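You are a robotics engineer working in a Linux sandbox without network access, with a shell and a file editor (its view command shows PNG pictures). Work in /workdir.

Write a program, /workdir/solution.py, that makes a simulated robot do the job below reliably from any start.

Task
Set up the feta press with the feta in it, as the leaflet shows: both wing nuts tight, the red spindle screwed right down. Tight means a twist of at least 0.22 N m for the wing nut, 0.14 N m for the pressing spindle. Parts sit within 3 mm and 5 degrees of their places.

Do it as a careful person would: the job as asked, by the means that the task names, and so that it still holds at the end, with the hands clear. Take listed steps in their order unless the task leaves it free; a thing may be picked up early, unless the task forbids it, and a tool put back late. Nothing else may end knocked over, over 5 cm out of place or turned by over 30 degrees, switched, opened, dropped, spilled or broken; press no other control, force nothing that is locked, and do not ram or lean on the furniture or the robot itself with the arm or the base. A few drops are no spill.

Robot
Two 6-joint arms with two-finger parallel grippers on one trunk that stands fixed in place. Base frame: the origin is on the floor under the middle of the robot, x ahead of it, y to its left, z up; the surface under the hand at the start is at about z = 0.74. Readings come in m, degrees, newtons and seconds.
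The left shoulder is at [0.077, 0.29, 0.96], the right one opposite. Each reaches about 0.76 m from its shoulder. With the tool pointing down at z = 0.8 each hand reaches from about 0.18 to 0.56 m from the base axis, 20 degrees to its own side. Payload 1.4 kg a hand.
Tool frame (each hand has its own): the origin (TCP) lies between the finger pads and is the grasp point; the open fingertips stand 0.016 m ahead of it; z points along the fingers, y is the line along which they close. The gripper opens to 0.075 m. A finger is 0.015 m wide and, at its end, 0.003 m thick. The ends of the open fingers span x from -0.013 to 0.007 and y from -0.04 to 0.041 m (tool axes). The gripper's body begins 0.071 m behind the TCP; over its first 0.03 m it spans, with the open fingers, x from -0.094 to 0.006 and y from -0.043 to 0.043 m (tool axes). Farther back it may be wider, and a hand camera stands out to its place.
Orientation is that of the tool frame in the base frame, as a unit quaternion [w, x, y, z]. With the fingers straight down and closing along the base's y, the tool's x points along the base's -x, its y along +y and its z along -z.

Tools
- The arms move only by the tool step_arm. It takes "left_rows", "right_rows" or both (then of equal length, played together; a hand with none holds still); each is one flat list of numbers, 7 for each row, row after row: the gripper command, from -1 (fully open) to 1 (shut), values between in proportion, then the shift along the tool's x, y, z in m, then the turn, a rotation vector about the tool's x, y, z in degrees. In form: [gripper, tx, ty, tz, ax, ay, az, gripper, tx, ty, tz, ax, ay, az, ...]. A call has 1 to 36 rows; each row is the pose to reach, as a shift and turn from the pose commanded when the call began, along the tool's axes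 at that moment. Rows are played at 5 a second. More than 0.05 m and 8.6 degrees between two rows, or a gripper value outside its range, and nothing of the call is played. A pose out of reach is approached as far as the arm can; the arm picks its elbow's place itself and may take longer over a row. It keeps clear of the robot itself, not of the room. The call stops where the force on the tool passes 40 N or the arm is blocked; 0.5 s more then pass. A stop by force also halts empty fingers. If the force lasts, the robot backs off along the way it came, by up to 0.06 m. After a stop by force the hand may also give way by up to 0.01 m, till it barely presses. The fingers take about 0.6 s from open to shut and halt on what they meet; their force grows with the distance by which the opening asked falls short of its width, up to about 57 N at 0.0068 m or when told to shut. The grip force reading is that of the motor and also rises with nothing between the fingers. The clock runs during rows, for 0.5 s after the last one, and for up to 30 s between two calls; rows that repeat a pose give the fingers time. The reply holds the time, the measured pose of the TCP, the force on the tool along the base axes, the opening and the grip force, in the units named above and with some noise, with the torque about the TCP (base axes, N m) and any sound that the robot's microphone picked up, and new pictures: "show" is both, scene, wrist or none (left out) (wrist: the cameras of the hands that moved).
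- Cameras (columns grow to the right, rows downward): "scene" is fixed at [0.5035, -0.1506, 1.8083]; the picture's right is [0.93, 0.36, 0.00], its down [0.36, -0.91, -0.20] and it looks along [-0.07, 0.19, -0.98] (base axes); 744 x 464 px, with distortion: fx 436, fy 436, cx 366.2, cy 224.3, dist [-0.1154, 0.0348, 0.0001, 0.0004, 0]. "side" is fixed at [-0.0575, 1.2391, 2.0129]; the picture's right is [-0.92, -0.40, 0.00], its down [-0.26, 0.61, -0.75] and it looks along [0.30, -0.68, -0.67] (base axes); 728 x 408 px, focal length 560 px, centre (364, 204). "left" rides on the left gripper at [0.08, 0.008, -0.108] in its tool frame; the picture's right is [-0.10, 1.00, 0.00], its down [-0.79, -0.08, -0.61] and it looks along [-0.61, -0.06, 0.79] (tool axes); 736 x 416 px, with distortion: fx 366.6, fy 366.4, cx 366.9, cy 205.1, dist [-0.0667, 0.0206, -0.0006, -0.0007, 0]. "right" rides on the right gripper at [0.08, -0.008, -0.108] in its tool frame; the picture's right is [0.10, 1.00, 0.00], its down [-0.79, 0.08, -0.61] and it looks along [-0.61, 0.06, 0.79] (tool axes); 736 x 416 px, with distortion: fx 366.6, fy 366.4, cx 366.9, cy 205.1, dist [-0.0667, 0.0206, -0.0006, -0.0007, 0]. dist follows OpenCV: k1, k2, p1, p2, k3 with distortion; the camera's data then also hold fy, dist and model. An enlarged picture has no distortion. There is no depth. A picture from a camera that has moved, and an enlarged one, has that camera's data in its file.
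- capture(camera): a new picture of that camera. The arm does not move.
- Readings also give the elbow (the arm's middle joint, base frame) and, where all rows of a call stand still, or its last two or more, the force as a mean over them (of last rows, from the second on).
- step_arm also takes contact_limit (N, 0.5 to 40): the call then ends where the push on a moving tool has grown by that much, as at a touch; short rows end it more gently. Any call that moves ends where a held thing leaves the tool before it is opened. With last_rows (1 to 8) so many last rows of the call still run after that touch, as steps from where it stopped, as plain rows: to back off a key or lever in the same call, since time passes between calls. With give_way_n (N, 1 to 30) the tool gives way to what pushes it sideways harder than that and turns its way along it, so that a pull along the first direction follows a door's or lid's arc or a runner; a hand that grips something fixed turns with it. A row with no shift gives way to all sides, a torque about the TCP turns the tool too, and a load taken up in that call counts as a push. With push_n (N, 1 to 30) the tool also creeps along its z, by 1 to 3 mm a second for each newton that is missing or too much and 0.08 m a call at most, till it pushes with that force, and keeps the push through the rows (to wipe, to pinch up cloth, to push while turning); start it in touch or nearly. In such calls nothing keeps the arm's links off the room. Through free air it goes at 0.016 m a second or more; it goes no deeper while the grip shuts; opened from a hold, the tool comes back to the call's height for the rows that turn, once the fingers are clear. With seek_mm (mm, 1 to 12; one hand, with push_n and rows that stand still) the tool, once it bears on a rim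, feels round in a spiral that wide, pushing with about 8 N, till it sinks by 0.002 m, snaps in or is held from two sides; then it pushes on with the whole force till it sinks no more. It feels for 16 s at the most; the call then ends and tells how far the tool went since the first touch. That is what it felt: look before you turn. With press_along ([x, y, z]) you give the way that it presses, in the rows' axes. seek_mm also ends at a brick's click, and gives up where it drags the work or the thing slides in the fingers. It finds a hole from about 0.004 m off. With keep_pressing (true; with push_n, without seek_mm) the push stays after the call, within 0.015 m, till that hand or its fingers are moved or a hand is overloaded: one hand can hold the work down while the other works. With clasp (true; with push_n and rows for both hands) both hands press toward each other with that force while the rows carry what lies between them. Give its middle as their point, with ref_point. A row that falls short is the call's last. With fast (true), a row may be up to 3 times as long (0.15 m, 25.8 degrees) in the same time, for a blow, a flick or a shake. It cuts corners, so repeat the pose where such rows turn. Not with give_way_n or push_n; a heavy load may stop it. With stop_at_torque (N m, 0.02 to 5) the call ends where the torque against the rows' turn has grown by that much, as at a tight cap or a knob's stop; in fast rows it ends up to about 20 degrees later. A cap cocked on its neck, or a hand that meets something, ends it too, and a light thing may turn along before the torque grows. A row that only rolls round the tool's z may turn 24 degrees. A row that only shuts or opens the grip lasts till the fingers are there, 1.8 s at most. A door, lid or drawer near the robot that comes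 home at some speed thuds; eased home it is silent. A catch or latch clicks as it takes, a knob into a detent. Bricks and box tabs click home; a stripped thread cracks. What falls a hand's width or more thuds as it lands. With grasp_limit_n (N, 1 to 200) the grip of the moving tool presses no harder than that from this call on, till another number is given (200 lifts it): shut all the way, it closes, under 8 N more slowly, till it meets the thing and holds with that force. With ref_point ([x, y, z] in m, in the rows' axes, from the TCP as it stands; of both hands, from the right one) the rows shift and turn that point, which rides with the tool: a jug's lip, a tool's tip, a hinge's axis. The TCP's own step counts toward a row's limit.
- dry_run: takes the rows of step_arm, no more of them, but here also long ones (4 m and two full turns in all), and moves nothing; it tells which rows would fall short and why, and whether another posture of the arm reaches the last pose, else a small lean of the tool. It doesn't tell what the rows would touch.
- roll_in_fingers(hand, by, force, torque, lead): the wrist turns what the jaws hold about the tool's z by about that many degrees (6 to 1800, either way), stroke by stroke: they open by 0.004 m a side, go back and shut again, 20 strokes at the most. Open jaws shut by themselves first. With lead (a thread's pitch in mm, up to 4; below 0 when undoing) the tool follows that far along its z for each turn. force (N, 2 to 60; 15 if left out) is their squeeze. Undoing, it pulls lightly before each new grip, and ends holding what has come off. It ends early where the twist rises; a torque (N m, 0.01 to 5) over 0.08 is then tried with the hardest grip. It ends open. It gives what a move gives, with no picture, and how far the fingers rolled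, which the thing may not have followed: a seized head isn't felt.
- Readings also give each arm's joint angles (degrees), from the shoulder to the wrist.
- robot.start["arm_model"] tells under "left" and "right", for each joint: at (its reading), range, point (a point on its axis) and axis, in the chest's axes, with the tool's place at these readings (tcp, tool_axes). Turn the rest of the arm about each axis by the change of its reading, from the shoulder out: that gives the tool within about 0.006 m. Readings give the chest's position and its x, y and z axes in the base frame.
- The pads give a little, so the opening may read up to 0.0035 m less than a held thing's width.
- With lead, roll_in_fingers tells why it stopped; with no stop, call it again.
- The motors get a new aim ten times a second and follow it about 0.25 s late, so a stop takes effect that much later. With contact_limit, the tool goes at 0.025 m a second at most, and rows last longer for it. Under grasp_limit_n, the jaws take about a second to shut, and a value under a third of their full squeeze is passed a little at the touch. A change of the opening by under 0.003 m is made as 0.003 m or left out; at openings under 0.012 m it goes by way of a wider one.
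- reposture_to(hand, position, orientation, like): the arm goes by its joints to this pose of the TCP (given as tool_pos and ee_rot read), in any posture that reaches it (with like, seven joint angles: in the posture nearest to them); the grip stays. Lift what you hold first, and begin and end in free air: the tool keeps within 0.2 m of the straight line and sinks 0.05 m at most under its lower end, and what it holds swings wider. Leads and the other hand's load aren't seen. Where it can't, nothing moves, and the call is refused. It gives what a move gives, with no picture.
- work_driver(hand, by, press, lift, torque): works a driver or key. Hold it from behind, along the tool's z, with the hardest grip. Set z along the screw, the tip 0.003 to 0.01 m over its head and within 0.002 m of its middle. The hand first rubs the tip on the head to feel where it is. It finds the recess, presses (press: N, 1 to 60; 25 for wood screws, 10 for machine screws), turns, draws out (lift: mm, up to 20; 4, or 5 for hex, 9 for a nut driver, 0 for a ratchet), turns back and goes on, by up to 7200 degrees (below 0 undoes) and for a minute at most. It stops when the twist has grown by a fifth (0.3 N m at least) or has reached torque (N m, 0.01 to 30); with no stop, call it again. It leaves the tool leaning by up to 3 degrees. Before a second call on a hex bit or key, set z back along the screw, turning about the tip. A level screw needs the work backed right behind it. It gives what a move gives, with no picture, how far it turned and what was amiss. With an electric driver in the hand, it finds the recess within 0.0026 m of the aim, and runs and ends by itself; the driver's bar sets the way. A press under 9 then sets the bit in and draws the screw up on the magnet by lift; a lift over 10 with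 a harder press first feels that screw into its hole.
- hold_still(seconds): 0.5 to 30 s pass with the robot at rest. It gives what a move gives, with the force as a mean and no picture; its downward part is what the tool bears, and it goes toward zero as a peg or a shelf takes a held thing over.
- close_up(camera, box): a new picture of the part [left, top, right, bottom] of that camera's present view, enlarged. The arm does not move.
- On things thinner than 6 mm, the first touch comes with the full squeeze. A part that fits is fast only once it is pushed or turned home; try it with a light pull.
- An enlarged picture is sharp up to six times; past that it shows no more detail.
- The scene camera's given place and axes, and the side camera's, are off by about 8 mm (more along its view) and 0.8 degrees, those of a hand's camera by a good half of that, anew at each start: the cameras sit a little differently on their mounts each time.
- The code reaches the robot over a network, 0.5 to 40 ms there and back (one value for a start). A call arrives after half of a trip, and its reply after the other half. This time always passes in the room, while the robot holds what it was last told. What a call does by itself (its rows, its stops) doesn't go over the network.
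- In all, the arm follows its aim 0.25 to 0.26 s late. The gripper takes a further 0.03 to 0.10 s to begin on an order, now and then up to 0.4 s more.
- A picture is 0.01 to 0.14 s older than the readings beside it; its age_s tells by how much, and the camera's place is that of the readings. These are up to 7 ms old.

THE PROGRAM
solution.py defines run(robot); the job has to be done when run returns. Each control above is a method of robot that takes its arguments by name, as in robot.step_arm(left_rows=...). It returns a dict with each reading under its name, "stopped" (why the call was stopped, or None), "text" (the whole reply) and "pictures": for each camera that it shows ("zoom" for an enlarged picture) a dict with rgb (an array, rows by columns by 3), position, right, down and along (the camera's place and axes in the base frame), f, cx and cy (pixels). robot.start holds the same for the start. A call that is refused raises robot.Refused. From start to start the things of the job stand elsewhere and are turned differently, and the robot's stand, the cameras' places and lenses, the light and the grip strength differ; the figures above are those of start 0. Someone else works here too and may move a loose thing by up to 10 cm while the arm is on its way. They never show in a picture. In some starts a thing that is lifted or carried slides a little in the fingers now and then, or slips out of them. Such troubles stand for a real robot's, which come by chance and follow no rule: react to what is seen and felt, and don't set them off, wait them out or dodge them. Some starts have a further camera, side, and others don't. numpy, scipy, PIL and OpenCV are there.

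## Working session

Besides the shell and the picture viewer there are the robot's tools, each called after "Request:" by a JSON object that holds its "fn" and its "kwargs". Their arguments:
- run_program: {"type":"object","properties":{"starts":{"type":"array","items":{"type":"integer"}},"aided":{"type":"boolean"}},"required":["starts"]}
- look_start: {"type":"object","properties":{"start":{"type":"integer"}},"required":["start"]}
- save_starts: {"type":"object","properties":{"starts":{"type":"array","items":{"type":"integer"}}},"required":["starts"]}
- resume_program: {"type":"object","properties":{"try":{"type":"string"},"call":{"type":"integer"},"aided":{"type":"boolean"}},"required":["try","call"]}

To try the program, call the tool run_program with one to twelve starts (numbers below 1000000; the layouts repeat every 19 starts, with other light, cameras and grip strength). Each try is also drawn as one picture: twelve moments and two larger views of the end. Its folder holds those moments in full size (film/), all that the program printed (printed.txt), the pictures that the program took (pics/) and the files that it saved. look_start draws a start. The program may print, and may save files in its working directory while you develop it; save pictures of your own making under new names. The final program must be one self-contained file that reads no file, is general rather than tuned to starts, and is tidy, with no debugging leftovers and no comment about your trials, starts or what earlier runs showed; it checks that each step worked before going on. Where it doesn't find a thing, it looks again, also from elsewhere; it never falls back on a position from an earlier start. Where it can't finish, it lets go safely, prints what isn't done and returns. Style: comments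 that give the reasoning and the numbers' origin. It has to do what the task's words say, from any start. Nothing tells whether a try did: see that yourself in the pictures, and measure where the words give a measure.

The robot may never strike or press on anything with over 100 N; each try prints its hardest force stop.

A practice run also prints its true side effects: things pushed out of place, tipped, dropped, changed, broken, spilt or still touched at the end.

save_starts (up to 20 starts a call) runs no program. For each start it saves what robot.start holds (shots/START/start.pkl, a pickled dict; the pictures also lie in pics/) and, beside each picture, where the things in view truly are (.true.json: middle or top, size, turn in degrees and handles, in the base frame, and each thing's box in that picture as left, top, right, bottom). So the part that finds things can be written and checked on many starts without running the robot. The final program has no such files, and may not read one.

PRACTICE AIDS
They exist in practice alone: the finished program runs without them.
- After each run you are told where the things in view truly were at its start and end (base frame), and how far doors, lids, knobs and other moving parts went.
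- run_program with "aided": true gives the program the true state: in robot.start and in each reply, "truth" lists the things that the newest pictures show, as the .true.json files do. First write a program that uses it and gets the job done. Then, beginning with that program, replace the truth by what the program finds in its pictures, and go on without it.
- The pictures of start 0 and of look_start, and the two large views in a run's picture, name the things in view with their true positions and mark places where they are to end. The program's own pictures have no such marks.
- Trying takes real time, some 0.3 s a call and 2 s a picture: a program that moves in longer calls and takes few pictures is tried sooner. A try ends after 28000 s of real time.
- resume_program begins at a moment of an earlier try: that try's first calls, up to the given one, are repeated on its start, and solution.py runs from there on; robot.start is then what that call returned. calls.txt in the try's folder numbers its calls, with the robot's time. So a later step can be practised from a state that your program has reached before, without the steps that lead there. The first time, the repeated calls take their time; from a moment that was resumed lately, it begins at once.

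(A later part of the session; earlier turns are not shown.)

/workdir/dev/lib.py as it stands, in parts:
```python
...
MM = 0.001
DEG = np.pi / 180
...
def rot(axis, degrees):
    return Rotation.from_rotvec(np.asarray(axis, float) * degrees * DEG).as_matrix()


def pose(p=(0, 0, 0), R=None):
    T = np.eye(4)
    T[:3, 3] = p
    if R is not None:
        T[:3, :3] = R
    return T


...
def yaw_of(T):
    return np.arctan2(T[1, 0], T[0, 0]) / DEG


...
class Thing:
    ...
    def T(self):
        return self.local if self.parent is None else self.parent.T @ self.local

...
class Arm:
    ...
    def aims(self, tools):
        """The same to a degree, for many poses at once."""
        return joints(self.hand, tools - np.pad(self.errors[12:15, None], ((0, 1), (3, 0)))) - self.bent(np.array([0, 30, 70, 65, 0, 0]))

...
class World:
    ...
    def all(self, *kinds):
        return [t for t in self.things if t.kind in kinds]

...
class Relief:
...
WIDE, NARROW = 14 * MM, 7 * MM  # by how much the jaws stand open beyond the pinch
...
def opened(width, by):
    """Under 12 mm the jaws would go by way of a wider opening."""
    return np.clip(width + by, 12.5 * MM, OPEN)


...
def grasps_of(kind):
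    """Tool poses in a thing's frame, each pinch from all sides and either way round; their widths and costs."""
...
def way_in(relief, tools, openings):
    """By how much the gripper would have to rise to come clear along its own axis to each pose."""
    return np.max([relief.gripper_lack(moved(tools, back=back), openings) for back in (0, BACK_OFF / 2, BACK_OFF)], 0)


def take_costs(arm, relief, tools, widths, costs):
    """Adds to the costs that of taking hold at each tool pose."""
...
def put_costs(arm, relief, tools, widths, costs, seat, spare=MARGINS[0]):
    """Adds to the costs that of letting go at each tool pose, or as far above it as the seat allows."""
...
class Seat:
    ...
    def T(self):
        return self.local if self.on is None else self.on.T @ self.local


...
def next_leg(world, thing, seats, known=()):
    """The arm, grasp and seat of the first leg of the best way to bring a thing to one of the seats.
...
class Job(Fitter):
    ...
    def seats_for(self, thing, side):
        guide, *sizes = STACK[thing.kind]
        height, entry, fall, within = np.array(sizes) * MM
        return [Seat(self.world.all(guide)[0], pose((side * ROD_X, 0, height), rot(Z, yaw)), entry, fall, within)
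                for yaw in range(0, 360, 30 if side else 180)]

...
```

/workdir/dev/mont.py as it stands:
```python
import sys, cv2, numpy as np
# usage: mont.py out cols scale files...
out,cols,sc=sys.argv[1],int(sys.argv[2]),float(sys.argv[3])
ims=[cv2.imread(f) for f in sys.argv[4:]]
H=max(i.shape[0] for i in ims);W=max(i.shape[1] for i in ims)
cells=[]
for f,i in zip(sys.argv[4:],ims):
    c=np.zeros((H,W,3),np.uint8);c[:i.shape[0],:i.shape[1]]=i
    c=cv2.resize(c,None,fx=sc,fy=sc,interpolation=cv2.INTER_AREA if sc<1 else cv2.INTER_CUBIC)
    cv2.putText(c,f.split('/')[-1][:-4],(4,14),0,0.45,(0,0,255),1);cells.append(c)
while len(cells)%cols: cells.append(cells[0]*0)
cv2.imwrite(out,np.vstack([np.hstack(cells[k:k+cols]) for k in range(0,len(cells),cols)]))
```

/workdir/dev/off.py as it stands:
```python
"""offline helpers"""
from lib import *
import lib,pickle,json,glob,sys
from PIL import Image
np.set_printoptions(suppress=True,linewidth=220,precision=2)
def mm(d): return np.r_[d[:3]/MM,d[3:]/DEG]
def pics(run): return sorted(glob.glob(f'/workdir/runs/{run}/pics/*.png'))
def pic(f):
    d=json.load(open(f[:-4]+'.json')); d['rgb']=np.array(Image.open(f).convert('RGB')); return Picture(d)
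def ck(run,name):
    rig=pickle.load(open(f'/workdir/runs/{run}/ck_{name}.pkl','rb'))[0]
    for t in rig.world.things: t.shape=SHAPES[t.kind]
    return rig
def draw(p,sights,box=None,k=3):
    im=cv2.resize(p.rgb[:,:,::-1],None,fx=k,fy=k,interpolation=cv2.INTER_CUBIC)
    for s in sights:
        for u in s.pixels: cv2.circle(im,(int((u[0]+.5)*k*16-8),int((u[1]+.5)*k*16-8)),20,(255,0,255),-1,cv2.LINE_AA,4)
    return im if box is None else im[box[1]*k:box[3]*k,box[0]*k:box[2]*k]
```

View /workdir/runs/031_start33/film.png

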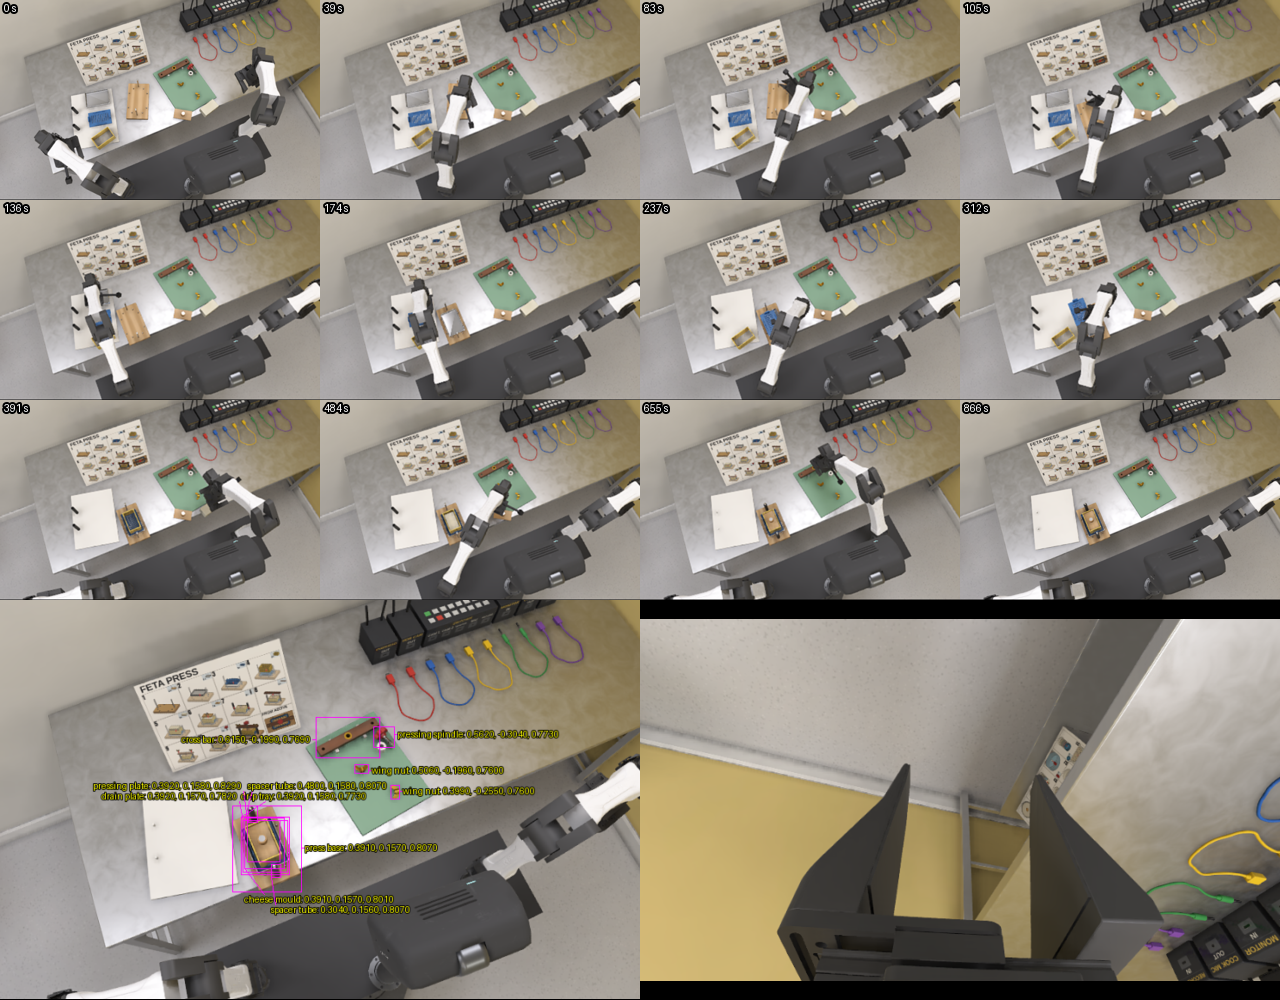

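```bash
cd /workdir; cat > /tmp/a.py <<'E'
from off import *
import time
R=ck('031_start33','bar'); w=R.world
bar=w.all('bar')[0]
seats=R.seats_for(bar,0)
t=time.time(); print(next_leg(w,bar,seats),time.time()-t)
g,wd,own=grasps_of('bar')
rel=Relief(w,[bar])
arm=w.arms['right']
tools=bar.T@g
c=take_costs(arm,rel,tools,wd,own)
for i in np.argsort(c)[:16]: print(c[i],g[i][:3,3]/MM,g[i][:3,2],g[i][:3,1],tools[i][:3,2],arm.aims(tools[i]),way_in(rel,tools[i][None],opened(wd[i],NARROW))/MM,[put_costs(a,rel,s.T@g[i][None],wd[i:i+1],np.zeros(1),s)[0] for s in seats for a in w.arms.values()])
E
cd dev; PYTHONPATH=.:$PYTHONPATH python3 /tmp/a.py; cd ..; dev/lg 031_start33 392 398
```

```text
None 17.413342714309692
1.02198393251556 [ 0.    1.77 17.31] [ 0.   -0.21 -0.98] [-0.   -0.98  0.21] [ 0.26  0.02 -0.97] [ 4.83 67.79 47.8  51.98  0.55 89.84] [-2.2] [np.float64(0.169794820321588), np.float64(inf), np.float64(inf), np.float64(inf)]
1.1234201645538981 [-2.2   1.71 17.03] [ 0.26 -0.2  -0.94] [ 0.    0.98 -0.21] [ 0.22  0.28 -0.93] [  9.36  66.87  48.52  51.32  14.35 -85.69] [-1.17] [np.float64(inf), np.float64(inf), np.float64(0.21408740657569836), np.float64(inf)]
1.3370694829285719 [ 2.2   1.71 17.03] [-0.26 -0.2  -0.94] [-0.   -0.98  0.21] [ 0.28 -0.24 -0.93] [  9.9   67.9   46.35  54.47 -15.72  94.91] [-1.13] [np.float64(0.18588462553219565), np.float64(inf), np.float64(inf), np.float64(inf)]
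1.3963634786151193 [15.    1.77 17.31] [ 0.   -0.21 -0.98] [-0.   -0.98  0.21] [ 0.26  0.02 -0.97] [ 6.45 67.8  47.81 51.98  0.13 91.41] [-2.11] [np.float64(0.08206685737385586), np.float64(inf), np.float64(inf), np.float64(inf)]
1.418463395348093 [-15.     1.77  17.31] [ 0.   -0.21 -0.98] [-0.   -0.98  0.21] [ 0.26  0.02 -0.97] [ 3.21 67.95 47.47 52.16  0.98 88.27] [-2.29] [np.float64(0.3507846576118909), np.float64(inf), np.float64(inf), np.float64(inf)]
1.4908517962220542 [-17.2    1.71  17.03] [ 0.26 -0.2  -0.94] [ 0.    0.98 -0.21] [ 0.22  0.28 -0.93] [  7.74  66.76  48.7   51.64  14.79 -87.29] [-1.26] [np.float64(inf), np.float64(inf), np.float64(0.21408740657569836), np.float64(inf)]
1.5245335677107197 [12.8   1.71 17.03] [ 0.26 -0.2  -0.94] [ 0.    0.98 -0.21] [ 0.22  0.28 -0.93] [ 10.98  67.15  48.02  51.17  13.91 -84.09] [-1.08] [np.float64(inf), np.float64(inf), np.float64(0.21408740657569836), np.float64(inf)]
1.6150208117085965 [-12.8    1.71  17.03] [-0.26 -0.2  -0.94] [-0.   -0.98  0.21] [ 0.28 -0.24 -0.93] [  8.28  67.34  47.46  53.45 -15.33  93.27] [-1.22] [np.float64(0.18588462553219565), np.float64(inf), np.float64(inf), np.float64(inf)]
1.6252911953155484 [ 0.    1.77 17.31] [ 0.   -0.21 -0.98] [ 0.    0.98 -0.21] [ 0.26  0.02 -0.97] [ 14.35  70.36  42.79  54.64  -1.9  -80.96] [-2.26] [np.float64(inf), np.float64(inf), np.float64(0.059497501856253514), np.float64(inf)]
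1.7132197746469349 [-15.     1.77  17.31] [ 0.   -0.21 -0.98] [ 0.    0.98 -0.21] [ 0.26  0.02 -0.97] [ 12.76  69.46  44.57  53.69  -1.49 -82.5 ] [-2.35] [np.float64(inf), np.float64(inf), np.float64(0.059497501856253514), np.float64(inf)]
1.8923277338928988 [17.2   1.71 17.03] [-0.26 -0.2  -0.94] [-0.   -0.98  0.21] [ 0.28 -0.24 -0.93] [ 11.52  68.65  44.84  55.69 -16.1   96.54] [-1.04] [np.float64(0.18588462553219565), np.float64(inf), np.float64(inf), np.float64(inf)]
2.492213158281376 [15.    1.77 17.31] [ 0.   -0.21 -0.98] [ 0.    0.98 -0.21] [ 0.26  0.02 -0.97] [ 15.93  71.52  40.5   55.85  -2.3  -79.43] [-2.17] [np.float64(inf), np.float64(inf), np.float64(0.059497501856253514), np.float64(inf)]
2.5297049367201634 [-4.25  1.53 16.2 ] [ 0.5  -0.18 -0.85] [ 0.    0.98 -0.21] [ 0.17  0.52 -0.84] [  4.31  68.42  46.77  53.21  30.68 -90.89] [-0.65] [np.float64(inf), np.float64(inf), np.float64(0.8613191144881953), np.float64(inf)]
2.83354790945244 [10.75  1.53 16.2 ] [ 0.5  -0.18 -0.85] [ 0.    0.98 -0.21] [ 0.17  0.52 -0.84] [  5.93  67.97  47.75  51.78  30.27 -89.08] [-0.56] [np.float64(inf), np.float64(inf), np.float64(0.8613191144881953), np.float64(inf)]
3.0433355593989324 [-19.25   1.53  16.2 ] [ 0.5  -0.18 -0.85] [ 0.    0.98 -0.21] [ 0.17  0.52 -0.84] [  2.69  69.06  45.4   54.85  31.07 -92.71] [-0.73] [np.float64(inf), np.float64(inf), np.float64(0.8613191144881953), np.float64(inf)]
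5.338668204759519 [ 8.99  1.25 14.88] [ 0.71 -0.15 -0.69] [ 0.    0.98 -0.21] [ 0.11  0.72 -0.69] [  1.29  74.45  38.54  59.    46.31 -95.46] [-0.63] [np.float64(inf), np.float64(inf), np.float64(2.0338376222391314), np.float64(inf)]
 392 584.3 see tube left f1294 True [0.81 1.00 n131] d [0.1 -0. 0.1 0. -0.1 0.]
 392 584.3 CHECKPOINT bar after call 392
 392 584.3 >> stack bar 
 392 584.3 route rows 51 cpu 0.1
 393 613.9 step l 36 p [186.5 509.9 1010.6] q [51 -1 99 74 4 28] w23.0 g0 F [0.2, -0.3, -0.6] M [0.02, 0.04, 0.02] 
 394 617.4 step l 15 p [91.5 537.1 1001.6] q [81 6 94 80 0 1] w23.0 g0 F [-0.17, -0.28, -0.04] M [0.01, -0.01, 0.01] 
 394 617.4 route rows 27 cpu 0.0
 395 623.4 step r 27 p [535.9 -228.5 847.] q [9 40 84 29 4 -4] w59.7 g0 F [-0.4, -0.2, 0.0] M [0.0, 0.01, 0.0] 
 396 623.4 see spindle right f366 True [0.64 0.96 n241] d [-0.4 2.8 -1.6 0.3 0.1 -0.]
 396 623.4 see bar right f366 True [0.81 0.76 n437] [0.81 0.76 n437] d [-2.7 0.5 0.3 -0.4 2.7 1.]
 396 623.4 !! stack there is no way to bring the bar to its place
 396 623.4 TROUBLE there is no way to bring the bar to its place
 396 623.4 >> recover 
 396 623.4 >> stack bar 
 396 623.4 route rows 4 cpu 0.0
 397 654.8 step r 4 p [536.2 -229.3 846.6] q [9 40 84 29 4 -4] w59.7 g0 F [-0.19, -0.46, 0.05] M [-0.01, -0.03, 0.02] 
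 398 654.8 see bar right f366 True [0.81 0.77 n440] [0.81 0.77 n440] d [-0.4 1.5 0.6 -0. 0.3 0.]
 398 654.8 !! stack there is no way to bring the bar to its place
 398 654.8 TROUBLE there is no way to bring the bar to its place
 398 654.8 >> recover 
 398 654.8 >> stack bar 
 398 654.8 route rows 4 cpu 0.0
```

```bash
cd /workdir; dev/lg 031_start25 378 388; cat > /tmp/a.py <<'E'
from off import *
import time
R=ck('031_start25','nut1'); w=R.world
for t in w.things: print(t.kind, t.T[:3,3]/MM, yaw_of(t.T), t.T[2,:3], getattr(t.parent,'kind',None))
for nut in w.all('nut'):
  g,wd,own=grasps_of('nut')
  rel=Relief(w,[nut])
  print('nut',nut.T[:3,2])
  for arm in w.arms.values():
    tools=nut.T@g
    c=take_costs(arm,rel,tools,wd,own)
    for i in np.argsort(c)[:12]: 
      if np.isfinite(c[i]): print(arm.hand,'%.2f'%c[i],g[i][:3,3]/MM,g[i][:3,2],g[i][:3,1],tools[i][:3,2],arm.aims(tools[i]),way_in(rel,tools[i][None],opened(wd[i],NARROW))/MM)
E
cd dev; PYTHONPATH=.:$PYTHONPATH python3 /tmp/a.py; ls ../runs/031_start25/ov | tail -20
```

```text
 378 560.4 see base right f366 True [0.75 1.00 n138] [0.76 1.00 n138] d [0.2 -0. -0.3 0. 0. -0.1]
 378 560.4 see mould right f366 True [0.84 1.00 n115] d [0. 0.1 0.1 -0. 0. -0.]
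 378 560.4 see drain right f366 True [0.52 0.69 n127] d [-0. 0.3 0. 0.3 0. -0.1]
 378 560.4 see tray right f366 True [0.82 0.71 n146] d [0. 0.1 0.1 0.2 -0. 0.1]
 378 560.4 see bar right f366 True [0.81 0.88 n338] [0.81 0.88 n338] d [0.6 -0. -0.2 -0.3 -0.2 -0.1]
 378 560.4 CHECKPOINT nut1 after call 378
 378 560.4 >> start_thread nut 
 378 560.4 leg nut right grasp [0. 12. 16.5] z [0.0, -1.0, -0.0] y [1.0, 0.0, 0.0] via [400.2 -127.4 760.5] cpu 9.4
 378 560.4 >> take right nut 
 378 560.4 route rows 16 cpu 0.0
 379 574.1 step r 16 p [455.5 -167.2 851.9] q [21 49 65 69 0 -28] w40.9 g0 F [-0.1, -0.8, -0.1] M [0.0, 0.03, 0.01] 
 380 574.1 see green board right f366 True [0.86 0.99 n78] d [1. 0.5 -1.8 -0.2 -0.3 0.5]
 380 574.1 see nut right f366 True [0.60 0.97 n172] [0.74 1.00 n176] d [-1.2 1.5 -0.5 -10.4 -10.7 1.6]
 381 574.1 see nut right f1423 True [0.71 0.99 n176] d [-0. 0. 0.1 -1.1 -1.1 -0.7]
 381 574.1 !! take the nut lies otherwise than planned
 381 574.1 !! start_thread the nut lies otherwise than planned
 381 574.1 TROUBLE the nut lies otherwise than planned
 381 574.1 >> recover 
 381 574.1 >> start_thread nut 
 381 574.1 route rows 9 cpu 0.0
 382 585.7 step r 9 p [424.8 -186.5 869.1] q [17 40 76 67 0 -1] w40.9 g0 F [0.14, 0.01, -0.09] M [0.0, 0.01, 0.03] 
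 383 585.7 see nut right f366 True [0.79 0.98 n173] [0.79 0.99 n173] d [0.9 -0.4 -1.7 0.6 -0.9 0.4]
 384 585.7 see nut right f1445 True [0.72 0.94 n173] d [-0.7 -0.2 1.4 -1.2 -0.1 -0.4]
 384 585.7 !! start_thread there is no way to bring the nut to its place
 384 585.7 TROUBLE there is no way to bring the nut to its place
 384 585.7 >> recover 
 384 585.7 >> start_thread nut 
 384 585.7 route rows 4 cpu 0.0
 385 605.7 step r 4 p [422.5 -186.5 869.8] q [18 40 77 66 0 0] w40.9 g0 F [1.48, 0.44, -0.04] M [0.0, 0.0, 0.01] 
 386 605.7 see nut right f366 True [0.78 0.97 n173] [0.78 0.97 n173] d [0.8 1.2 -1.4 0.6 -0.7 -0.]
 387 605.7 see nut right f1445 True [0.75 0.93 n173] d [-0.6 -0.3 1.5 -0.8 0.3 -0.1]
 387 605.7 !! start_thread there is no way to bring the nut to its place
 387 605.7 TROUBLE there is no way to bring the nut to its place
 387 605.7 >> recover 
 387 605.7 >> start_thread nut 
 387 605.7 route rows 2 cpu 0.0
 388 625.4 step r 2 p [423.4 -186.2 870.7] q [18 39 77 66 0 0] w40.9 g0 F [-1.2, 0.3, -1.7] M [0.01, -0.01, 0.02] 
base [386.03 154.86 740.49] 0.6020557063883063 [-0. -0.  1.] None
leaflet [854.28 186.14 740.08] 7.381018594394864 [-0.  0.  1.] None
green board [ 505.51 -158.17  740.03] 90.5560433294848 [0. 0. 1.] None
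white board [535.67 394.23 739.99] 89.64671197943824 [-0.  0.  1.] None
bar [386.99 155.   851.45] -179.4693306443028 [0.   0.01 1.  ] base
drain [385.69 155.4  768.67] 1.1154294934270021 [-0.    0.01  1.  ] base
mould [386.35 155.43 775.19] 0.6280344655432155 [-0. -0.  1.] base
plate [387.86 155.   813.87] 0.6729808652243336 [-0.01  0.01  1.  ] base
tube [473.55 155.7  764.91] 30.520377043161066 [-0.  0.  1.] base
tube [298.68 153.84 765.96] -59.4223091978339 [-0. -0.  1.] base
spindle [ 546.22 -228.07  752.03] 30.39726259302413 [-0.  0.  1.] None
tray [386.52 155.01 764.39] 0.6778610931461718 [-0.  0.  1.] base
feta [385.45 157.87 774.67] -179.52233915864156 [0.   0.01 1.  ] base
nut [ 445.6  -180.71  760.49] 137.21117029282084 [0. 1. 0.] None
nut [ 448.01 -252.62  760.49] -87.6063609754179 [-0.  1. -0.] None
cradle [ 621.16 -158.31  761.65] 90.15558165807508 [-0.  0.  1.] None
peg [585.62 487.92 752.  ] -2.37405543858153 [0. 0. 1.] None
peg [485.61 489.06 752.  ] 2.4028974235779943 [0. 0. 1.] None
holder [ 540.92 -228.25  752.  ] 0.0 [0. 0. 1.] None
nut [0.68 0.73 0.  ]
right 0.20 [ 0.  12.  16.5] [ 0. -1. -0.] [1. 0. 0.] [ 0.  0. -1.] [ 21.21  55.13  71.67  55.56  -0.07 -28.61] [-2.96]
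right 0.22 [ 0.   11.9  14.93] [ 0.   -0.99  0.13] [1. 0. 0.] [ 0.09  0.1  -0.99] [ 19.88  48.27  83.87  43.54   3.35 -29.73] [-2.3]
right 0.34 [ 0.   11.59 13.39] [ 0.   -0.97  0.26] [1. 0. 0.] [ 0.18  0.19 -0.97] [ 18.41  42.64  94.51  31.97   7.06 -30.58] [-1.72]
right 0.54 [ 0.   11.9  18.07] [ 0.   -0.99 -0.13] [1. 0. 0.] [-0.09 -0.1  -0.99] [ 22.38  63.67  56.8   68.71  -3.2  -27.25] [-2.28]
nut [-1.   -0.04 -0.  ]
right 0.20 [ 0.  12.  16.5] [ 0. -1. -0.] [-1. -0. -0.] [ 0.  0. -1.] [ 7.26 46.73 87.76 47.86 -0.07  2.27] [-0.92]
right 0.22 [ 0.   11.9  18.07] [ 0.   -0.99 -0.13] [-1. -0. -0.] [ 0.13  0.01 -0.99] [ 7.55 40.18 99.   35.71 -0.76  2.51] [-2.3]
right 0.34 [ 0.   11.59 19.61] [ 0.   -0.97 -0.26] [-1. -0. -0.] [ 0.26  0.01 -0.97] [  7.89  34.58 109.36  23.49  -1.53   2.7 ] [-1.73]
right 0.59 [ 0.   11.09 21.09] [ 0.   -0.92 -0.38] [-1. -0. -0.] [ 0.38  0.02 -0.92] [  8.26  30.03 119.    10.94  -2.37   2.81] [-1.24]
right 0.98 [ 0.   10.39 22.5 ] [ 0.   -0.87 -0.5 ] [-1. -0. -0.] [ 0.5   0.02 -0.87] [  8.68  26.75 127.96  -2.2   -3.28   2.83] [-0.85]
right 1.51 [ 0.    9.52 23.81] [ 0.   -0.79 -0.61] [-1. -0. -0.] [ 0.61  0.03 -0.79] [  9.15  25.1  136.21 -16.25  -4.26   2.74] [-0.56]
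right 2.17 [ 0.    8.49 24.99] [ 0.   -0.71 -0.71] [-1. -0. -0.] [ 0.71  0.03 -0.71] [  9.66  25.59 143.59 -31.58  -5.3    2.51] [-0.39]
right 2.99 [ 0.    7.31 26.02] [ 0.   -0.61 -0.79] [-1. -0. -0.] [ 0.79  0.03 -0.61] [ 10.19  28.88 149.8  -48.56  -6.36   2.11] [-0.32]
0336_tube.jpg
0345_base.jpg
0345_tube.jpg
0350_bar.jpg
0354_bar.jpg
0363_bar.jpg
0365_bar.jpg
0365_plate.jpg
0369_bar.jpg
0369_mould.jpg
0378_bar.jpg
0378_base.jpg
0380_nut.jpg
0383_nut.jpg
0386_nut.jpg
0389_nut.jpg
0392_nut.jpg
0395_nut.jpg
0398_nut.jpg
0401_nut.jpg
```

```bash
cd /workdir; grep -n "TROUBLE\|CHECKPOINT\|^.* leg \|plan_drag\|END\|GAVE" runs/031_start19/log.txt | cut -c1-220; cat runs/031_start19/printed.txt | cut -c1-600; dev/lg 031_start19 196 215
```

```text
42:  24   57.7 CHECKPOINT tray after call 24
44:  24   57.7  plan_drag right grasp [-81.9   6.1  50. ] z [-0.61, -0.61, -0.5] from [544.3  70.7] 173 to [384.3 121.5] -178 stretch 0.448
82:  55  102.9  leg tray left grasp [24.6 46.  21.7] z [-0.26, 0.0, -0.97] y [-0.0, -1.0, -0.0] direct cpu 1.1
107:  70  130.0  leg tray left grasp [26.  45.8 20.8] z [-0.25, -0.01, -0.97] y [-0.0, -1.0, 0.01] direct cpu 0.1
135:  82  145.4 CHECKPOINT drain after call 82
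137:  82  145.4  leg drain left grasp [-60.5   0.   27. ] z [0.0, 0.0, -1.0] y [1.0, 0.0, 0.0] via [534.9 306.3 752. ] cpu 5.0
158:  96  164.8  leg drain left grasp [-60.5   0.1  26.1] z [0.01, 0.0, -1.0] y [1.0, -0.0, 0.01] via [559.7 353.9 752. ] cpu 3.8
178: 108  181.4  leg drain left grasp [-60.5  -5.   29.7] z [0.0, 0.5, -0.87] y [1.0, 0.0, 0.0] direct cpu 0.1
200: 123  195.1  leg drain left grasp [-60.7  -3.8  30.2] z [0.01, 0.5, -0.87] y [1.0, -0.0, 0.01] direct cpu 0.1
244: 148  228.5 CHECKPOINT mould after call 148
246: 148  228.5  leg mould left grasp [ 0.  0. 52.] z [0.0, 0.0, -1.0] y [-0.0, -1.0, -0.0] direct cpu 0.8
265: 161  248.1  leg mould left grasp [ 0.4 -0.  51.7] z [-0.0, -0.0, -1.0] y [0.0, -1.0, 0.0] direct cpu 0.0
296: 176  265.6 CHECKPOINT feta after call 176
298: 176  265.6  leg feta right grasp [-5.5  0.  42.5] z [0.5, 0.0, -0.87] y [0.0, 1.0, 0.0] direct cpu 2.9
325: 194  298.8  leg feta right grasp [-6.6 -0.2 41.7] z [0.49, 0.0, -0.87] y [0.0, 1.0, 0.0] direct cpu 2.5
348: 205  318.1 TROUBLE the feta has slipped
375: 217  357.8 TROUBLE there is no way to bring the feta to its place
383: 220  372.2 TROUBLE there is no way to bring the feta to its place
392: 223  384.4 TROUBLE there is no way to bring the feta to its place
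400: 226  396.4 TROUBLE there is no way to bring the feta to its place
408: 229  408.8 TROUBLE there is no way to bring the feta to its place
416: 232  420.6 TROUBLE there is no way to bring the feta to its place
424: 235  432.2 GAVE UP there is no way to bring the feta to its place
427: 236  443.8 END dra[0.7, 0.0, 28.6, -0.4] mou[1.4, -0.9, 34.5, -0.4] tra[0.5, -0.5, 24.0, 0.1] fet[-18.5, 115.4, -33.0, -88.9]
GAVE UP ('feta', 0) there is no way to bring the feta to its place
real 788 cpu 146 ['205:feta has slipped', '217:there is no way to bring feta to its place', '220:there is no way to bring feta to its place', '223:there is no way to bring feta to its place', '226:there is no way to bring feta to its place', '229:there is no way to bring feta to its place', '232:there is no way to bring feta to its place']
 196 306.6 see mould right f366 True [0.84 0.96 n216] [0.84 0.96 n216] d [1.3 0.5 2.2 0.1 -0. 0.]
 196 306.6 see base right f366 True [0.74 1.00 n119] d [-0.1 -0.3 0.3 -0.1 -0.1 -0.3]
 196 306.6 see drain right f366 True [0.76 0.79 n95] d [0.1 -0.1 -0.3 -0.3 0.1 0.]
 196 306.6 see plate right f366 True [0.80 0.89 n243] d [-0.2 -0.2 0.5 -0.1 0.1 0.]
 196 306.6 see feta right f366 True [0.78 1.00 n117] [0.78 1.00 n115] d [0.2 -0.1 -0. -0.4 0.2 0.1]
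 196 306.6 route rows 10 cpu 0.2
 197 309.8 step r 10 p [347.2 73.4 851.5] q [56 65 35 85 -26 55] w53.9 g6 F [-1.04, 0.4, 17.76] M [0.63, 0.01, 0.01] 
 198 311.2 step r 4 p [356.9 90.7 868.2] q [56 62 36 80 -26 54] w54.1 g7 F [-2.9, -5.0, 1.7] M [-0.3, 0.1, -0.1] 
 199 312.3 step r 3 p [376.6 111.5 884.6] q [56 57 44 68 -28 54] w53.7 g4 F [-3.2, -5.4, 8.6] M [-0.36, 0.07, -0.1] 
 200 313.2 step r 2 p [377.8 117.2 888.2] q [56 59 39 70 -27 54] w53.9 g5 F [-5.6, -11.8, 10.8] M [-0.41, 0.06, -0.07] 
 201 314.1 step r 2 p [376.8 117.9 886.5] q [56 60 37 72 -27 54] w54.1 g7 F [-4.8, -12.5, 13.5] M [-0.52, 0.07, -0.12] 
 201 314.1 steer miss [1. -6.1 3.1 -1.9 -0.5 0.3]
 202 314.1 see feta right f366 True [0.40 0.80 n111] [0.46 0.84 n99] d [-0.5 -2.7 0. -1. 0.6 0.2]
 202 314.1 >> insert right 
 203 315.3 step r 2 p [386.7 135.5 872.9] q [56 60 40 64 -26 56] w53.7 g5 F [-0.7, -11.5, 6.0] M [-0.5, 0.08, -0.05] 
 204 316.2 step r 2 p [385.1 146.3 872.] q [56 58 45 59 -24 56] w53.6 g3 F [4.0, -5.9, 4.3] M [-0.22, -0.04, 0.06] 
 205 318.1 step r 2 p [371. 137.4 876.1] q [57 58 43 64 -23 56] w33.8 g0 F [0.3, 2.1, -0.4] M [-0.03, 0.03, -0.02] STOP stopped in row 2 (right hand): the held thing left the tool; the commanded pose is now the
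 205 318.1 !! insert the feta has slipped
 205 318.1 !! stack the feta has slipped
 205 318.1 TROUBLE the feta has slipped
 205 318.1 >> recover 
 205 318.1 >> shed right
 205 318.1 route rows 22 cpu 0.3
 206 323.8 step r 22 p [384.2 -10.7 839.1] q [35 36 92 39 27 -57] w0.0 g42 F [1.0, 0.4, 1.2] M [0.02, 0.02, 0.0] 
 207 328.0 step r 4 {'contact_limit': 4} p [383.2 -9.3 756.9] q [35 45 97 25 28 -57] w0.0 g42 F [1.0, -0.6, 3.2] M [0.0, 0.01, -0.02] STOP stopped in row 3 (right hand): touch; the commanded pose now lies on th
 208 329.3 step r 1 p [353.3 -14. 762.5] q [35 44 97 32 32 -55] w74.0 g0 F [-6.83, -3.22, 13.96] M [-0.03, -0.47, -0.07] 
 209 330.4 step r 2 p [386.5 -30.3 789.3] q [32 40 98 31 28 -59] w75.0 g0 F [0.8, 0.0, 0.1] M [-0.01, 0.01, -0.03] 
 209 330.4 >> find_on_press feta
 209 330.4 route rows 54 cpu 0.0
 210 338.2 step r 36 p [282.6 -516.1 972.3] q [-44 14 91 71 10 -21] w75.0 g0 F [-0.2, -0.7, 0.5] M [0.01, -0.01, -0.01] 
 211 342.4 step r 18 p [84.5 -563.7 1000.6] q [-81 6 94 80 0 -1] w75.0 g0 F [-0.03, -1.02, 0.22] M [-0.02, -0.01, 0.0] 
 211 342.4 route rows 22 cpu 0.0
 212 347.3 step l 22 p [334.9 102.3 950.9] q [-30 18 91 69 0 -61] w72.4 g0 F [-0.61, 0.16, 0.1] M [0.0, -0.01, -0.01] 
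 213 347.3 see mould left f366 True [0.38 0.52 n421] [0.82 0.98 n425] d [8.3 57. -0.5 0. 0. 8.4]
 213 347.3 see base left f366 True [0.75 0.98 n424] d [-3.5 -1.1 0.4 0.1 0.4 -0.2]
 213 347.3 see drain left f366 True [0.72 0.67 n372] d [0.9 0.1 1.1 0.1 -0. -0.2]
 213 347.3 see tray left f366 True [0.64 1.00 n343] d [-0.3 0.2 -0.1 0. -0.1 -0.1]
 213 347.3 see feta left f366 False [0.41 0.55 n125] [0.61 0.59 n81] d [0. -0. -0. 0. 0. -0.]
 214 347.3 see feta left f1034 True [0.37 0.51 n123] [0.58 0.63 n82] d [1.1 30.8 -3.9 -5. 9. -11.2]
 214 347.3 >> stack feta 
 214 347.3 route rows 18 cpu 0.0
 215 357.8 step l 18 p [411.6 113. 839.] q [-33 38 85 53 1 40] w72.4 g0 F [-0.7, 0.3, -0.8] M [0.0, -0.01, 0.02] 
```

View /workdir/runs/031_start19/film.png

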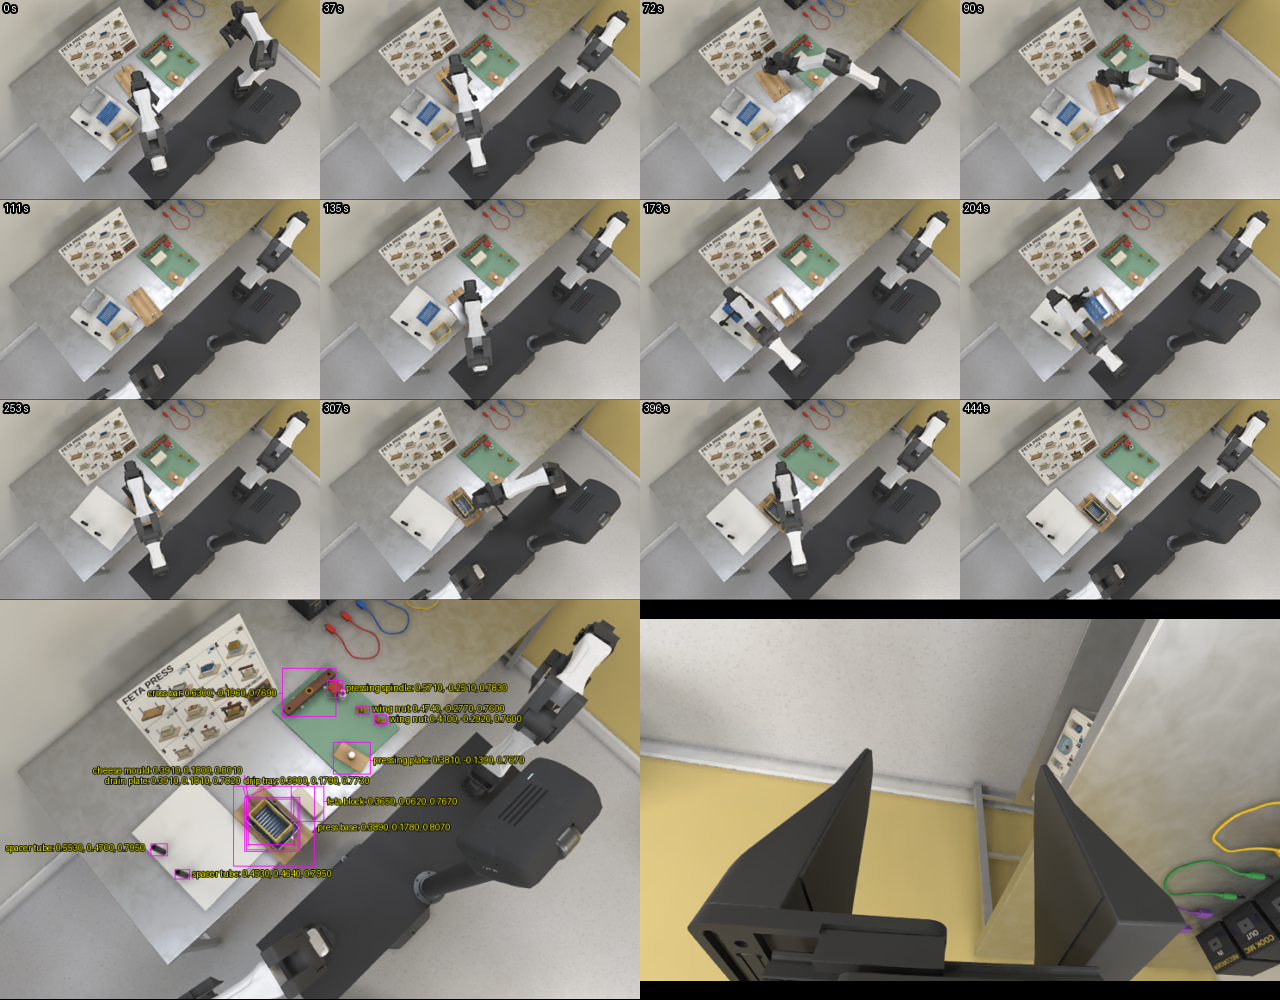

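```bash
cd /workdir; dev/lg 031_start19 176 197 | grep -v " see "; python3 dev/mont.py /tmp/m.jpg 2 0.8 runs/031_start19/ov/0196_feta.jpg runs/031_start19/ov/0202_feta.jpg runs/031_start25/ov/0380_nut.jpg runs/031_start25/ov/0383_nut.jpg; ls runs/031_start25/pics | tail -12
```

```text
 176 265.6 CHECKPOINT feta after call 176
 176 265.6 >> stack feta 
 176 265.6 leg feta right grasp [-5.5 0. 42.5] z [0.5, 0.0, -0.87] y [0.0, 1.0, 0.0] direct cpu 2.9
 176 265.6 >> take right feta 
 176 265.6 route rows 26 cpu 0.0
 177 275.0 step l 26 p [111.1 544.6 1001.6] q [81 6 94 80 0 1] w72.4 g0 F [0.11, -0.27, -0.18] M [0.03, 0.02, 0.05] 
 177 275.0 route rows 46 cpu 0.1
 178 282.9 step r 36 p [516.8 -272.5 925.1] q [0 50 46 83 26 -73] w21.8 g0 F [-3.3, 0.8, -0.8] M [-0.02, -0.01, 0.01] 
 179 285.4 step r 10 p [542.9 -171.7 862.] q [10 61 41 77 30 -83] w21.8 g0 F [-0.3, -0.8, -0.8] M [-0.01, 0.02, 0.02] 
 181 286.9 step r 1 {'grasp_limit_n': 200} p [542.3 -172.6 861.3] q [10 61 41 77 30 -83] w68.9 g0 F [1.04, 0.16, -0.38] M [0.01, -0.01, 0.0] 
 182 288.0 step r 3 p [544.1 -164.5 820.] q [11 61 49 66 30 -83] w68.9 g0 F [-0.7, 0.2, 0.0] M [0.02, 0.01, 0.02] 
 183 288.9 step r 2 p [540.8 -165.6 814.7] q [11 61 51 65 30 -83] w68.9 g0 F [1.0, 0.7, -0.1] M [0.0, -0.01, 0.01] 
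 184 289.8 step r 2 p [543.5 -165.4 817.4] q [11 62 49 67 30 -82] w68.9 g0 F [-1.4, -0.5, -0.3] M [0.0, 0.01, 0.0] 
 184 289.8 steer miss [1.1 0.4 1.1 -0. -0. 0.1]
 186 291.0 step r 2 p [540.4 -163.9 810.8] q [11 61 51 65 30 -82] w68.9 g0 F [2.6, -0.4, -0.4] M [0.02, 0.01, -0.03] 
 187 291.9 step r 2 p [543.7 -162.8 813.4] q [11 62 50 65 29 -82] w68.9 g0 F [-2.4, -0.7, 0.5] M [0.02, -0.02, -0.02] 
 188 292.9 step r 2 p [540. -163.8 808.8] q [11 61 52 64 30 -82] w68.9 g0 F [1.7, 1.1, -0.3] M [-0.03, -0.04, 0.01] 
 189 293.8 step r 2 p [540.9 -163.8 810.9] q [11 61 52 64 29 -82] w68.9 g0 F [-0.7, 0.9, -1.1] M [-0.01, 0.0, 0.0] 
 189 293.8 steer miss [-0.8 -0.3 -1. -0.1 -0.1 -0.1]
 190 295.3 step r 2 {'contact_limit': 5} p [543.6 -153.7 799.] q [12 63 51 63 30 -81] w68.9 g0 F [-1.6, 0.2, 1.2] M [0.01, 0.01, 0.01] 
 191 296.2 step r 2 p [541.6 -153.1 795.] q [12 63 52 62 29 -81] w68.9 g0 F [0.2, 0.0, 0.5] M [0.03, 0.01, 0.01] 
 191 296.2 steer miss [0. 0.3 0.3 0. -0. -0.1]
 192 297.9 step r 1 {'grasp_limit_n': 5} p [541.4 -153.4 793.] q [12 63 52 62 29 -81] w54.1 g7 F [0.21, -0.03, 0.2] M [0.0, 0.03, 0.0] 
 193 298.8 step r 2 p [540. -153.8 813.8] q [12 62 49 66 29 -81] w54.1 g7 F [-0.4, 0.6, -2.8] M [0.01, -0.01, -0.01] 
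 194 298.8 leg feta right grasp [-6.6 -0.2 41.7] z [0.49, 0.0, -0.87] y [0.0, 1.0, 0.0] direct cpu 2.5
 194 298.8 >> hover right 
 194 298.8 route rows 21 cpu 0.0
 195 306.6 step r 21 p [288. 40.1 925.8] q [60 25 87 57 -26 58] w54.1 g7 F [0.76, 1.07, -2.93] M [-0.04, -0.02, 0.03] 
 196 306.6 route rows 10 cpu 0.2
 197 309.8 step r 10 p [347.2 73.4 851.5] q [56 65 35 85 -26 55] w53.9 g6 F [-1.04, 0.4, 17.76] M [0.63, 0.01, 0.01] 
437_right.json
437_right.png
438_zoom.json
438_zoom.png
441_right.json
441_right.png
442_zoom.json
442_zoom.png
444_right.json
444_right.png
445_zoom.json
445_zoom.png
```

View /tmp/m.jpg

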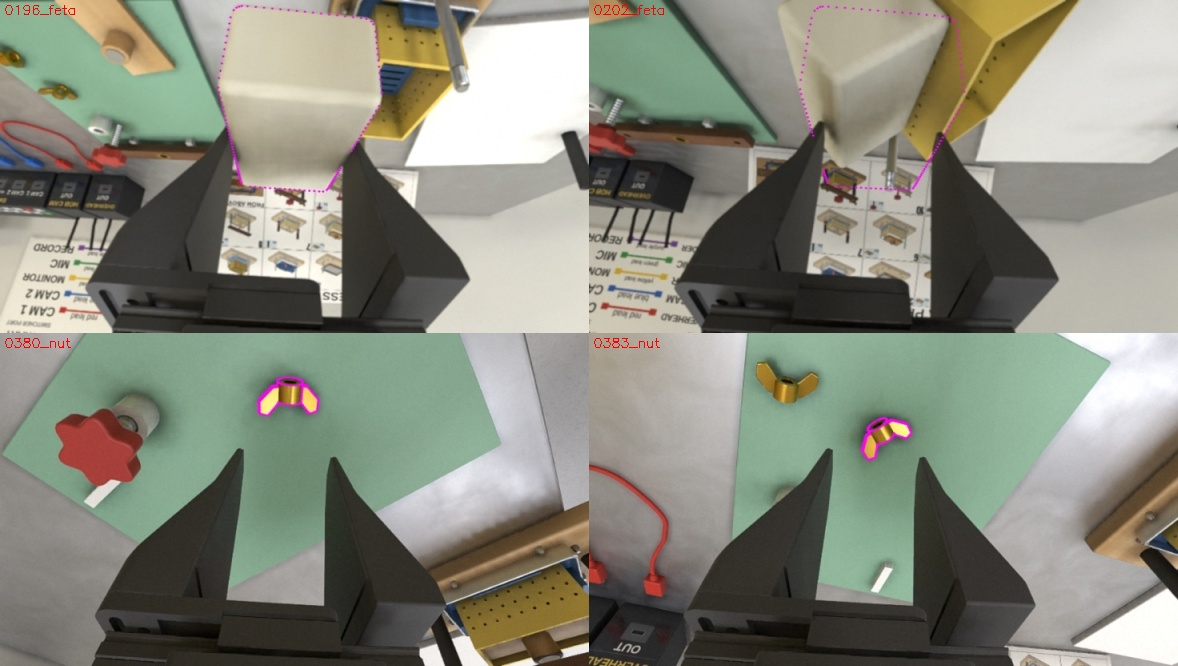

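```bash
cd /workdir; cat > /tmp/a.py <<'E'
from off import *
import time
R=ck('031_start25','nut1'); w=R.world
nut=w.all('nut')[0]; T0=nut.T
g,wd,own=grasps_of('nut'); print(len(g))
for i in range(len(g)):
    if abs(g[i][1,1])<0.9 and g[i][0,1]>0: print(np.round(np.arctan2(g[i][1,1],g[i][0,1])/DEG), g[i][:3,2])
for a in (-16,16):
  nut.local=T0@pose(R=rot(Z,a))
  rel=Relief(w,[nut])
  for arm in w.arms.values():
    tools=nut.T@g
    c=take_costs(arm,rel,tools,wd,own)
    for i in np.argsort(c)[:12]: 
      if np.isfinite(c[i]): print(a,arm.hand,'%.2f'%c[i],g[i][:3,3]/MM,g[i][:3,2],g[i][:3,1],tools[i][:3,2],arm.aims(tools[i]),way_in(rel,tools[i][None],opened(wd[i],NARROW))/MM)
E
cd dev; PYTHONPATH=.:$PYTHONPATH python3 /tmp/a.py
```

```text
232
-18.0 [-0.3  -0.92  0.26]
-18.0 [-0.31 -0.94  0.13]
-18.0 [-0.31 -0.95 -0.  ]
-18.0 [-0.31 -0.94 -0.13]
-18.0 [-0.3  -0.92 -0.26]
-18.0 [-0.29 -0.88 -0.38]
-18.0 [-0.27 -0.82 -0.5 ]
-18.0 [-0.25 -0.75 -0.61]
-18.0 [-0.22 -0.67 -0.71]
-18.0 [-0.19 -0.58 -0.79]
-18.0 [-0.15 -0.48 -0.87]
-18.0 [-0.12 -0.36 -0.92]
-18.0 [-0.08 -0.25 -0.97]
-18.0 [-0.04 -0.12 -0.99]
-18.0 [ 0.  0. -1.]
-18.0 [ 0.04  0.12 -0.99]
-18.0 [ 0.08  0.25 -0.97]
-18.0 [ 0.12  0.36 -0.92]
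-18.0 [ 0.15  0.48 -0.87]
-18.0 [ 0.19  0.58 -0.79]
-18.0 [ 0.22  0.67 -0.71]
-18.0 [ 0.25  0.75 -0.61]
-18.0 [ 0.27  0.82 -0.5 ]
-18.0 [ 0.29  0.88 -0.38]
-18.0 [ 0.3   0.92 -0.26]
-18.0 [ 0.31  0.94 -0.13]
-18.0 [ 0.31  0.95 -0.  ]
-18.0 [0.31 0.94 0.13]
-18.0 [0.3  0.92 0.26]
0.0 [ 0.   -0.97  0.26]
0.0 [ 0.   -0.99  0.13]
0.0 [ 0. -1. -0.]
0.0 [ 0.   -0.99 -0.13]
0.0 [ 0.   -0.97 -0.26]
0.0 [ 0.   -0.92 -0.38]
0.0 [ 0.   -0.87 -0.5 ]
0.0 [ 0.   -0.79 -0.61]
0.0 [ 0.   -0.71 -0.71]
0.0 [ 0.   -0.61 -0.79]
0.0 [ 0.   -0.5  -0.87]
0.0 [ 0.   -0.38 -0.92]
0.0 [ 0.   -0.26 -0.97]
0.0 [ 0.   -0.13 -0.99]
0.0 [ 0.  0. -1.]
0.0 [ 0.    0.13 -0.99]
0.0 [ 0.    0.26 -0.97]
0.0 [ 0.    0.38 -0.92]
0.0 [ 0.    0.5  -0.87]
0.0 [ 0.    0.61 -0.79]
0.0 [ 0.    0.71 -0.71]
0.0 [ 0.    0.79 -0.61]
0.0 [ 0.    0.87 -0.5 ]
0.0 [ 0.    0.92 -0.38]
0.0 [ 0.    0.97 -0.26]
0.0 [ 0.    0.99 -0.13]
0.0 [ 0.  1. -0.]
0.0 [0.   0.99 0.13]
0.0 [0.   0.97 0.26]
18.0 [ 0.3  -0.92  0.26]
18.0 [ 0.31 -0.94  0.13]
18.0 [ 0.31 -0.95 -0.  ]
18.0 [ 0.31 -0.94 -0.13]
18.0 [ 0.3  -0.92 -0.26]
18.0 [ 0.29 -0.88 -0.38]
18.0 [ 0.27 -0.82 -0.5 ]
18.0 [ 0.25 -0.75 -0.61]
18.0 [ 0.22 -0.67 -0.71]
18.0 [ 0.19 -0.58 -0.79]
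18.0 [ 0.15 -0.48 -0.87]
18.0 [ 0.12 -0.36 -0.92]
18.0 [ 0.08 -0.25 -0.97]
18.0 [ 0.04 -0.12 -0.99]
18.0 [ 0.  0. -1.]
18.0 [-0.04  0.12 -0.99]
18.0 [-0.08  0.25 -0.97]
18.0 [-0.12  0.36 -0.92]
18.0 [-0.15  0.48 -0.87]
18.0 [-0.19  0.58 -0.79]
18.0 [-0.22  0.67 -0.71]
18.0 [-0.25  0.75 -0.61]
18.0 [-0.27  0.82 -0.5 ]
18.0 [-0.29  0.88 -0.38]
18.0 [-0.3   0.92 -0.26]
18.0 [-0.31  0.94 -0.13]
18.0 [-0.31  0.95 -0.  ]
18.0 [-0.31  0.94  0.13]
18.0 [-0.3   0.92  0.26]
-16 right 0.65 [-3.71 11.41 16.5 ] [ 0.31 -0.95 -0.  ] [0.95 0.31 0.  ] [-0.03  0.02 -1.  ] [ 20.52  56.07  69.87  57.31   1.72 -29.3 ] [-2.02]
-16 right 0.67 [-3.68 11.32 14.93] [ 0.31 -0.94  0.13] [0.95 0.31 0.  ] [ 0.06  0.12 -0.99] [ 19.16  49.12  82.24  45.28   5.19 -30.26] [-1.37]
-16 right 0.79 [-3.58 11.02 13.39] [ 0.3  -0.92  0.26] [0.95 0.31 0.  ] [ 0.15  0.21 -0.97] [ 17.66  43.43  93.    33.72   8.93 -30.93] [-0.79]
-16 right 1.30 [-3.68 11.32 18.07] [ 0.31 -0.94 -0.13] [0.95 0.31 0.  ] [-0.11 -0.07 -0.99] [ 21.74  64.8   54.61  70.57  -1.48 -28.11] [-1.36]
16 right 0.65 [ 3.71 11.41 16.5 ] [-0.31 -0.95 -0.  ] [ 0.95 -0.31  0.  ] [ 0.03 -0.02 -1.  ] [ 21.89  54.26  73.38  53.87  -1.88 -27.93] [-2.02]
16 right 0.67 [ 3.68 11.32 14.93] [-0.31 -0.94  0.13] [ 0.95 -0.31  0.  ] [ 0.11  0.07 -0.99] [ 20.61  47.48  85.42  41.85   1.49 -29.23] [-1.37]
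16 right 0.79 [ 3.58 11.02 13.39] [-0.3  -0.92  0.26] [ 0.95 -0.31  0.  ] [ 0.2   0.17 -0.97] [ 19.17  41.92  95.97  30.26   5.17 -30.25] [-0.79]
16 right 0.80 [ 3.68 11.32 18.07] [-0.31 -0.94 -0.13] [ 0.95 -0.31  0.  ] [-0.06 -0.12 -0.99] [ 23.01  62.65  58.83  66.93  -4.94 -26.41] [-1.36]
```

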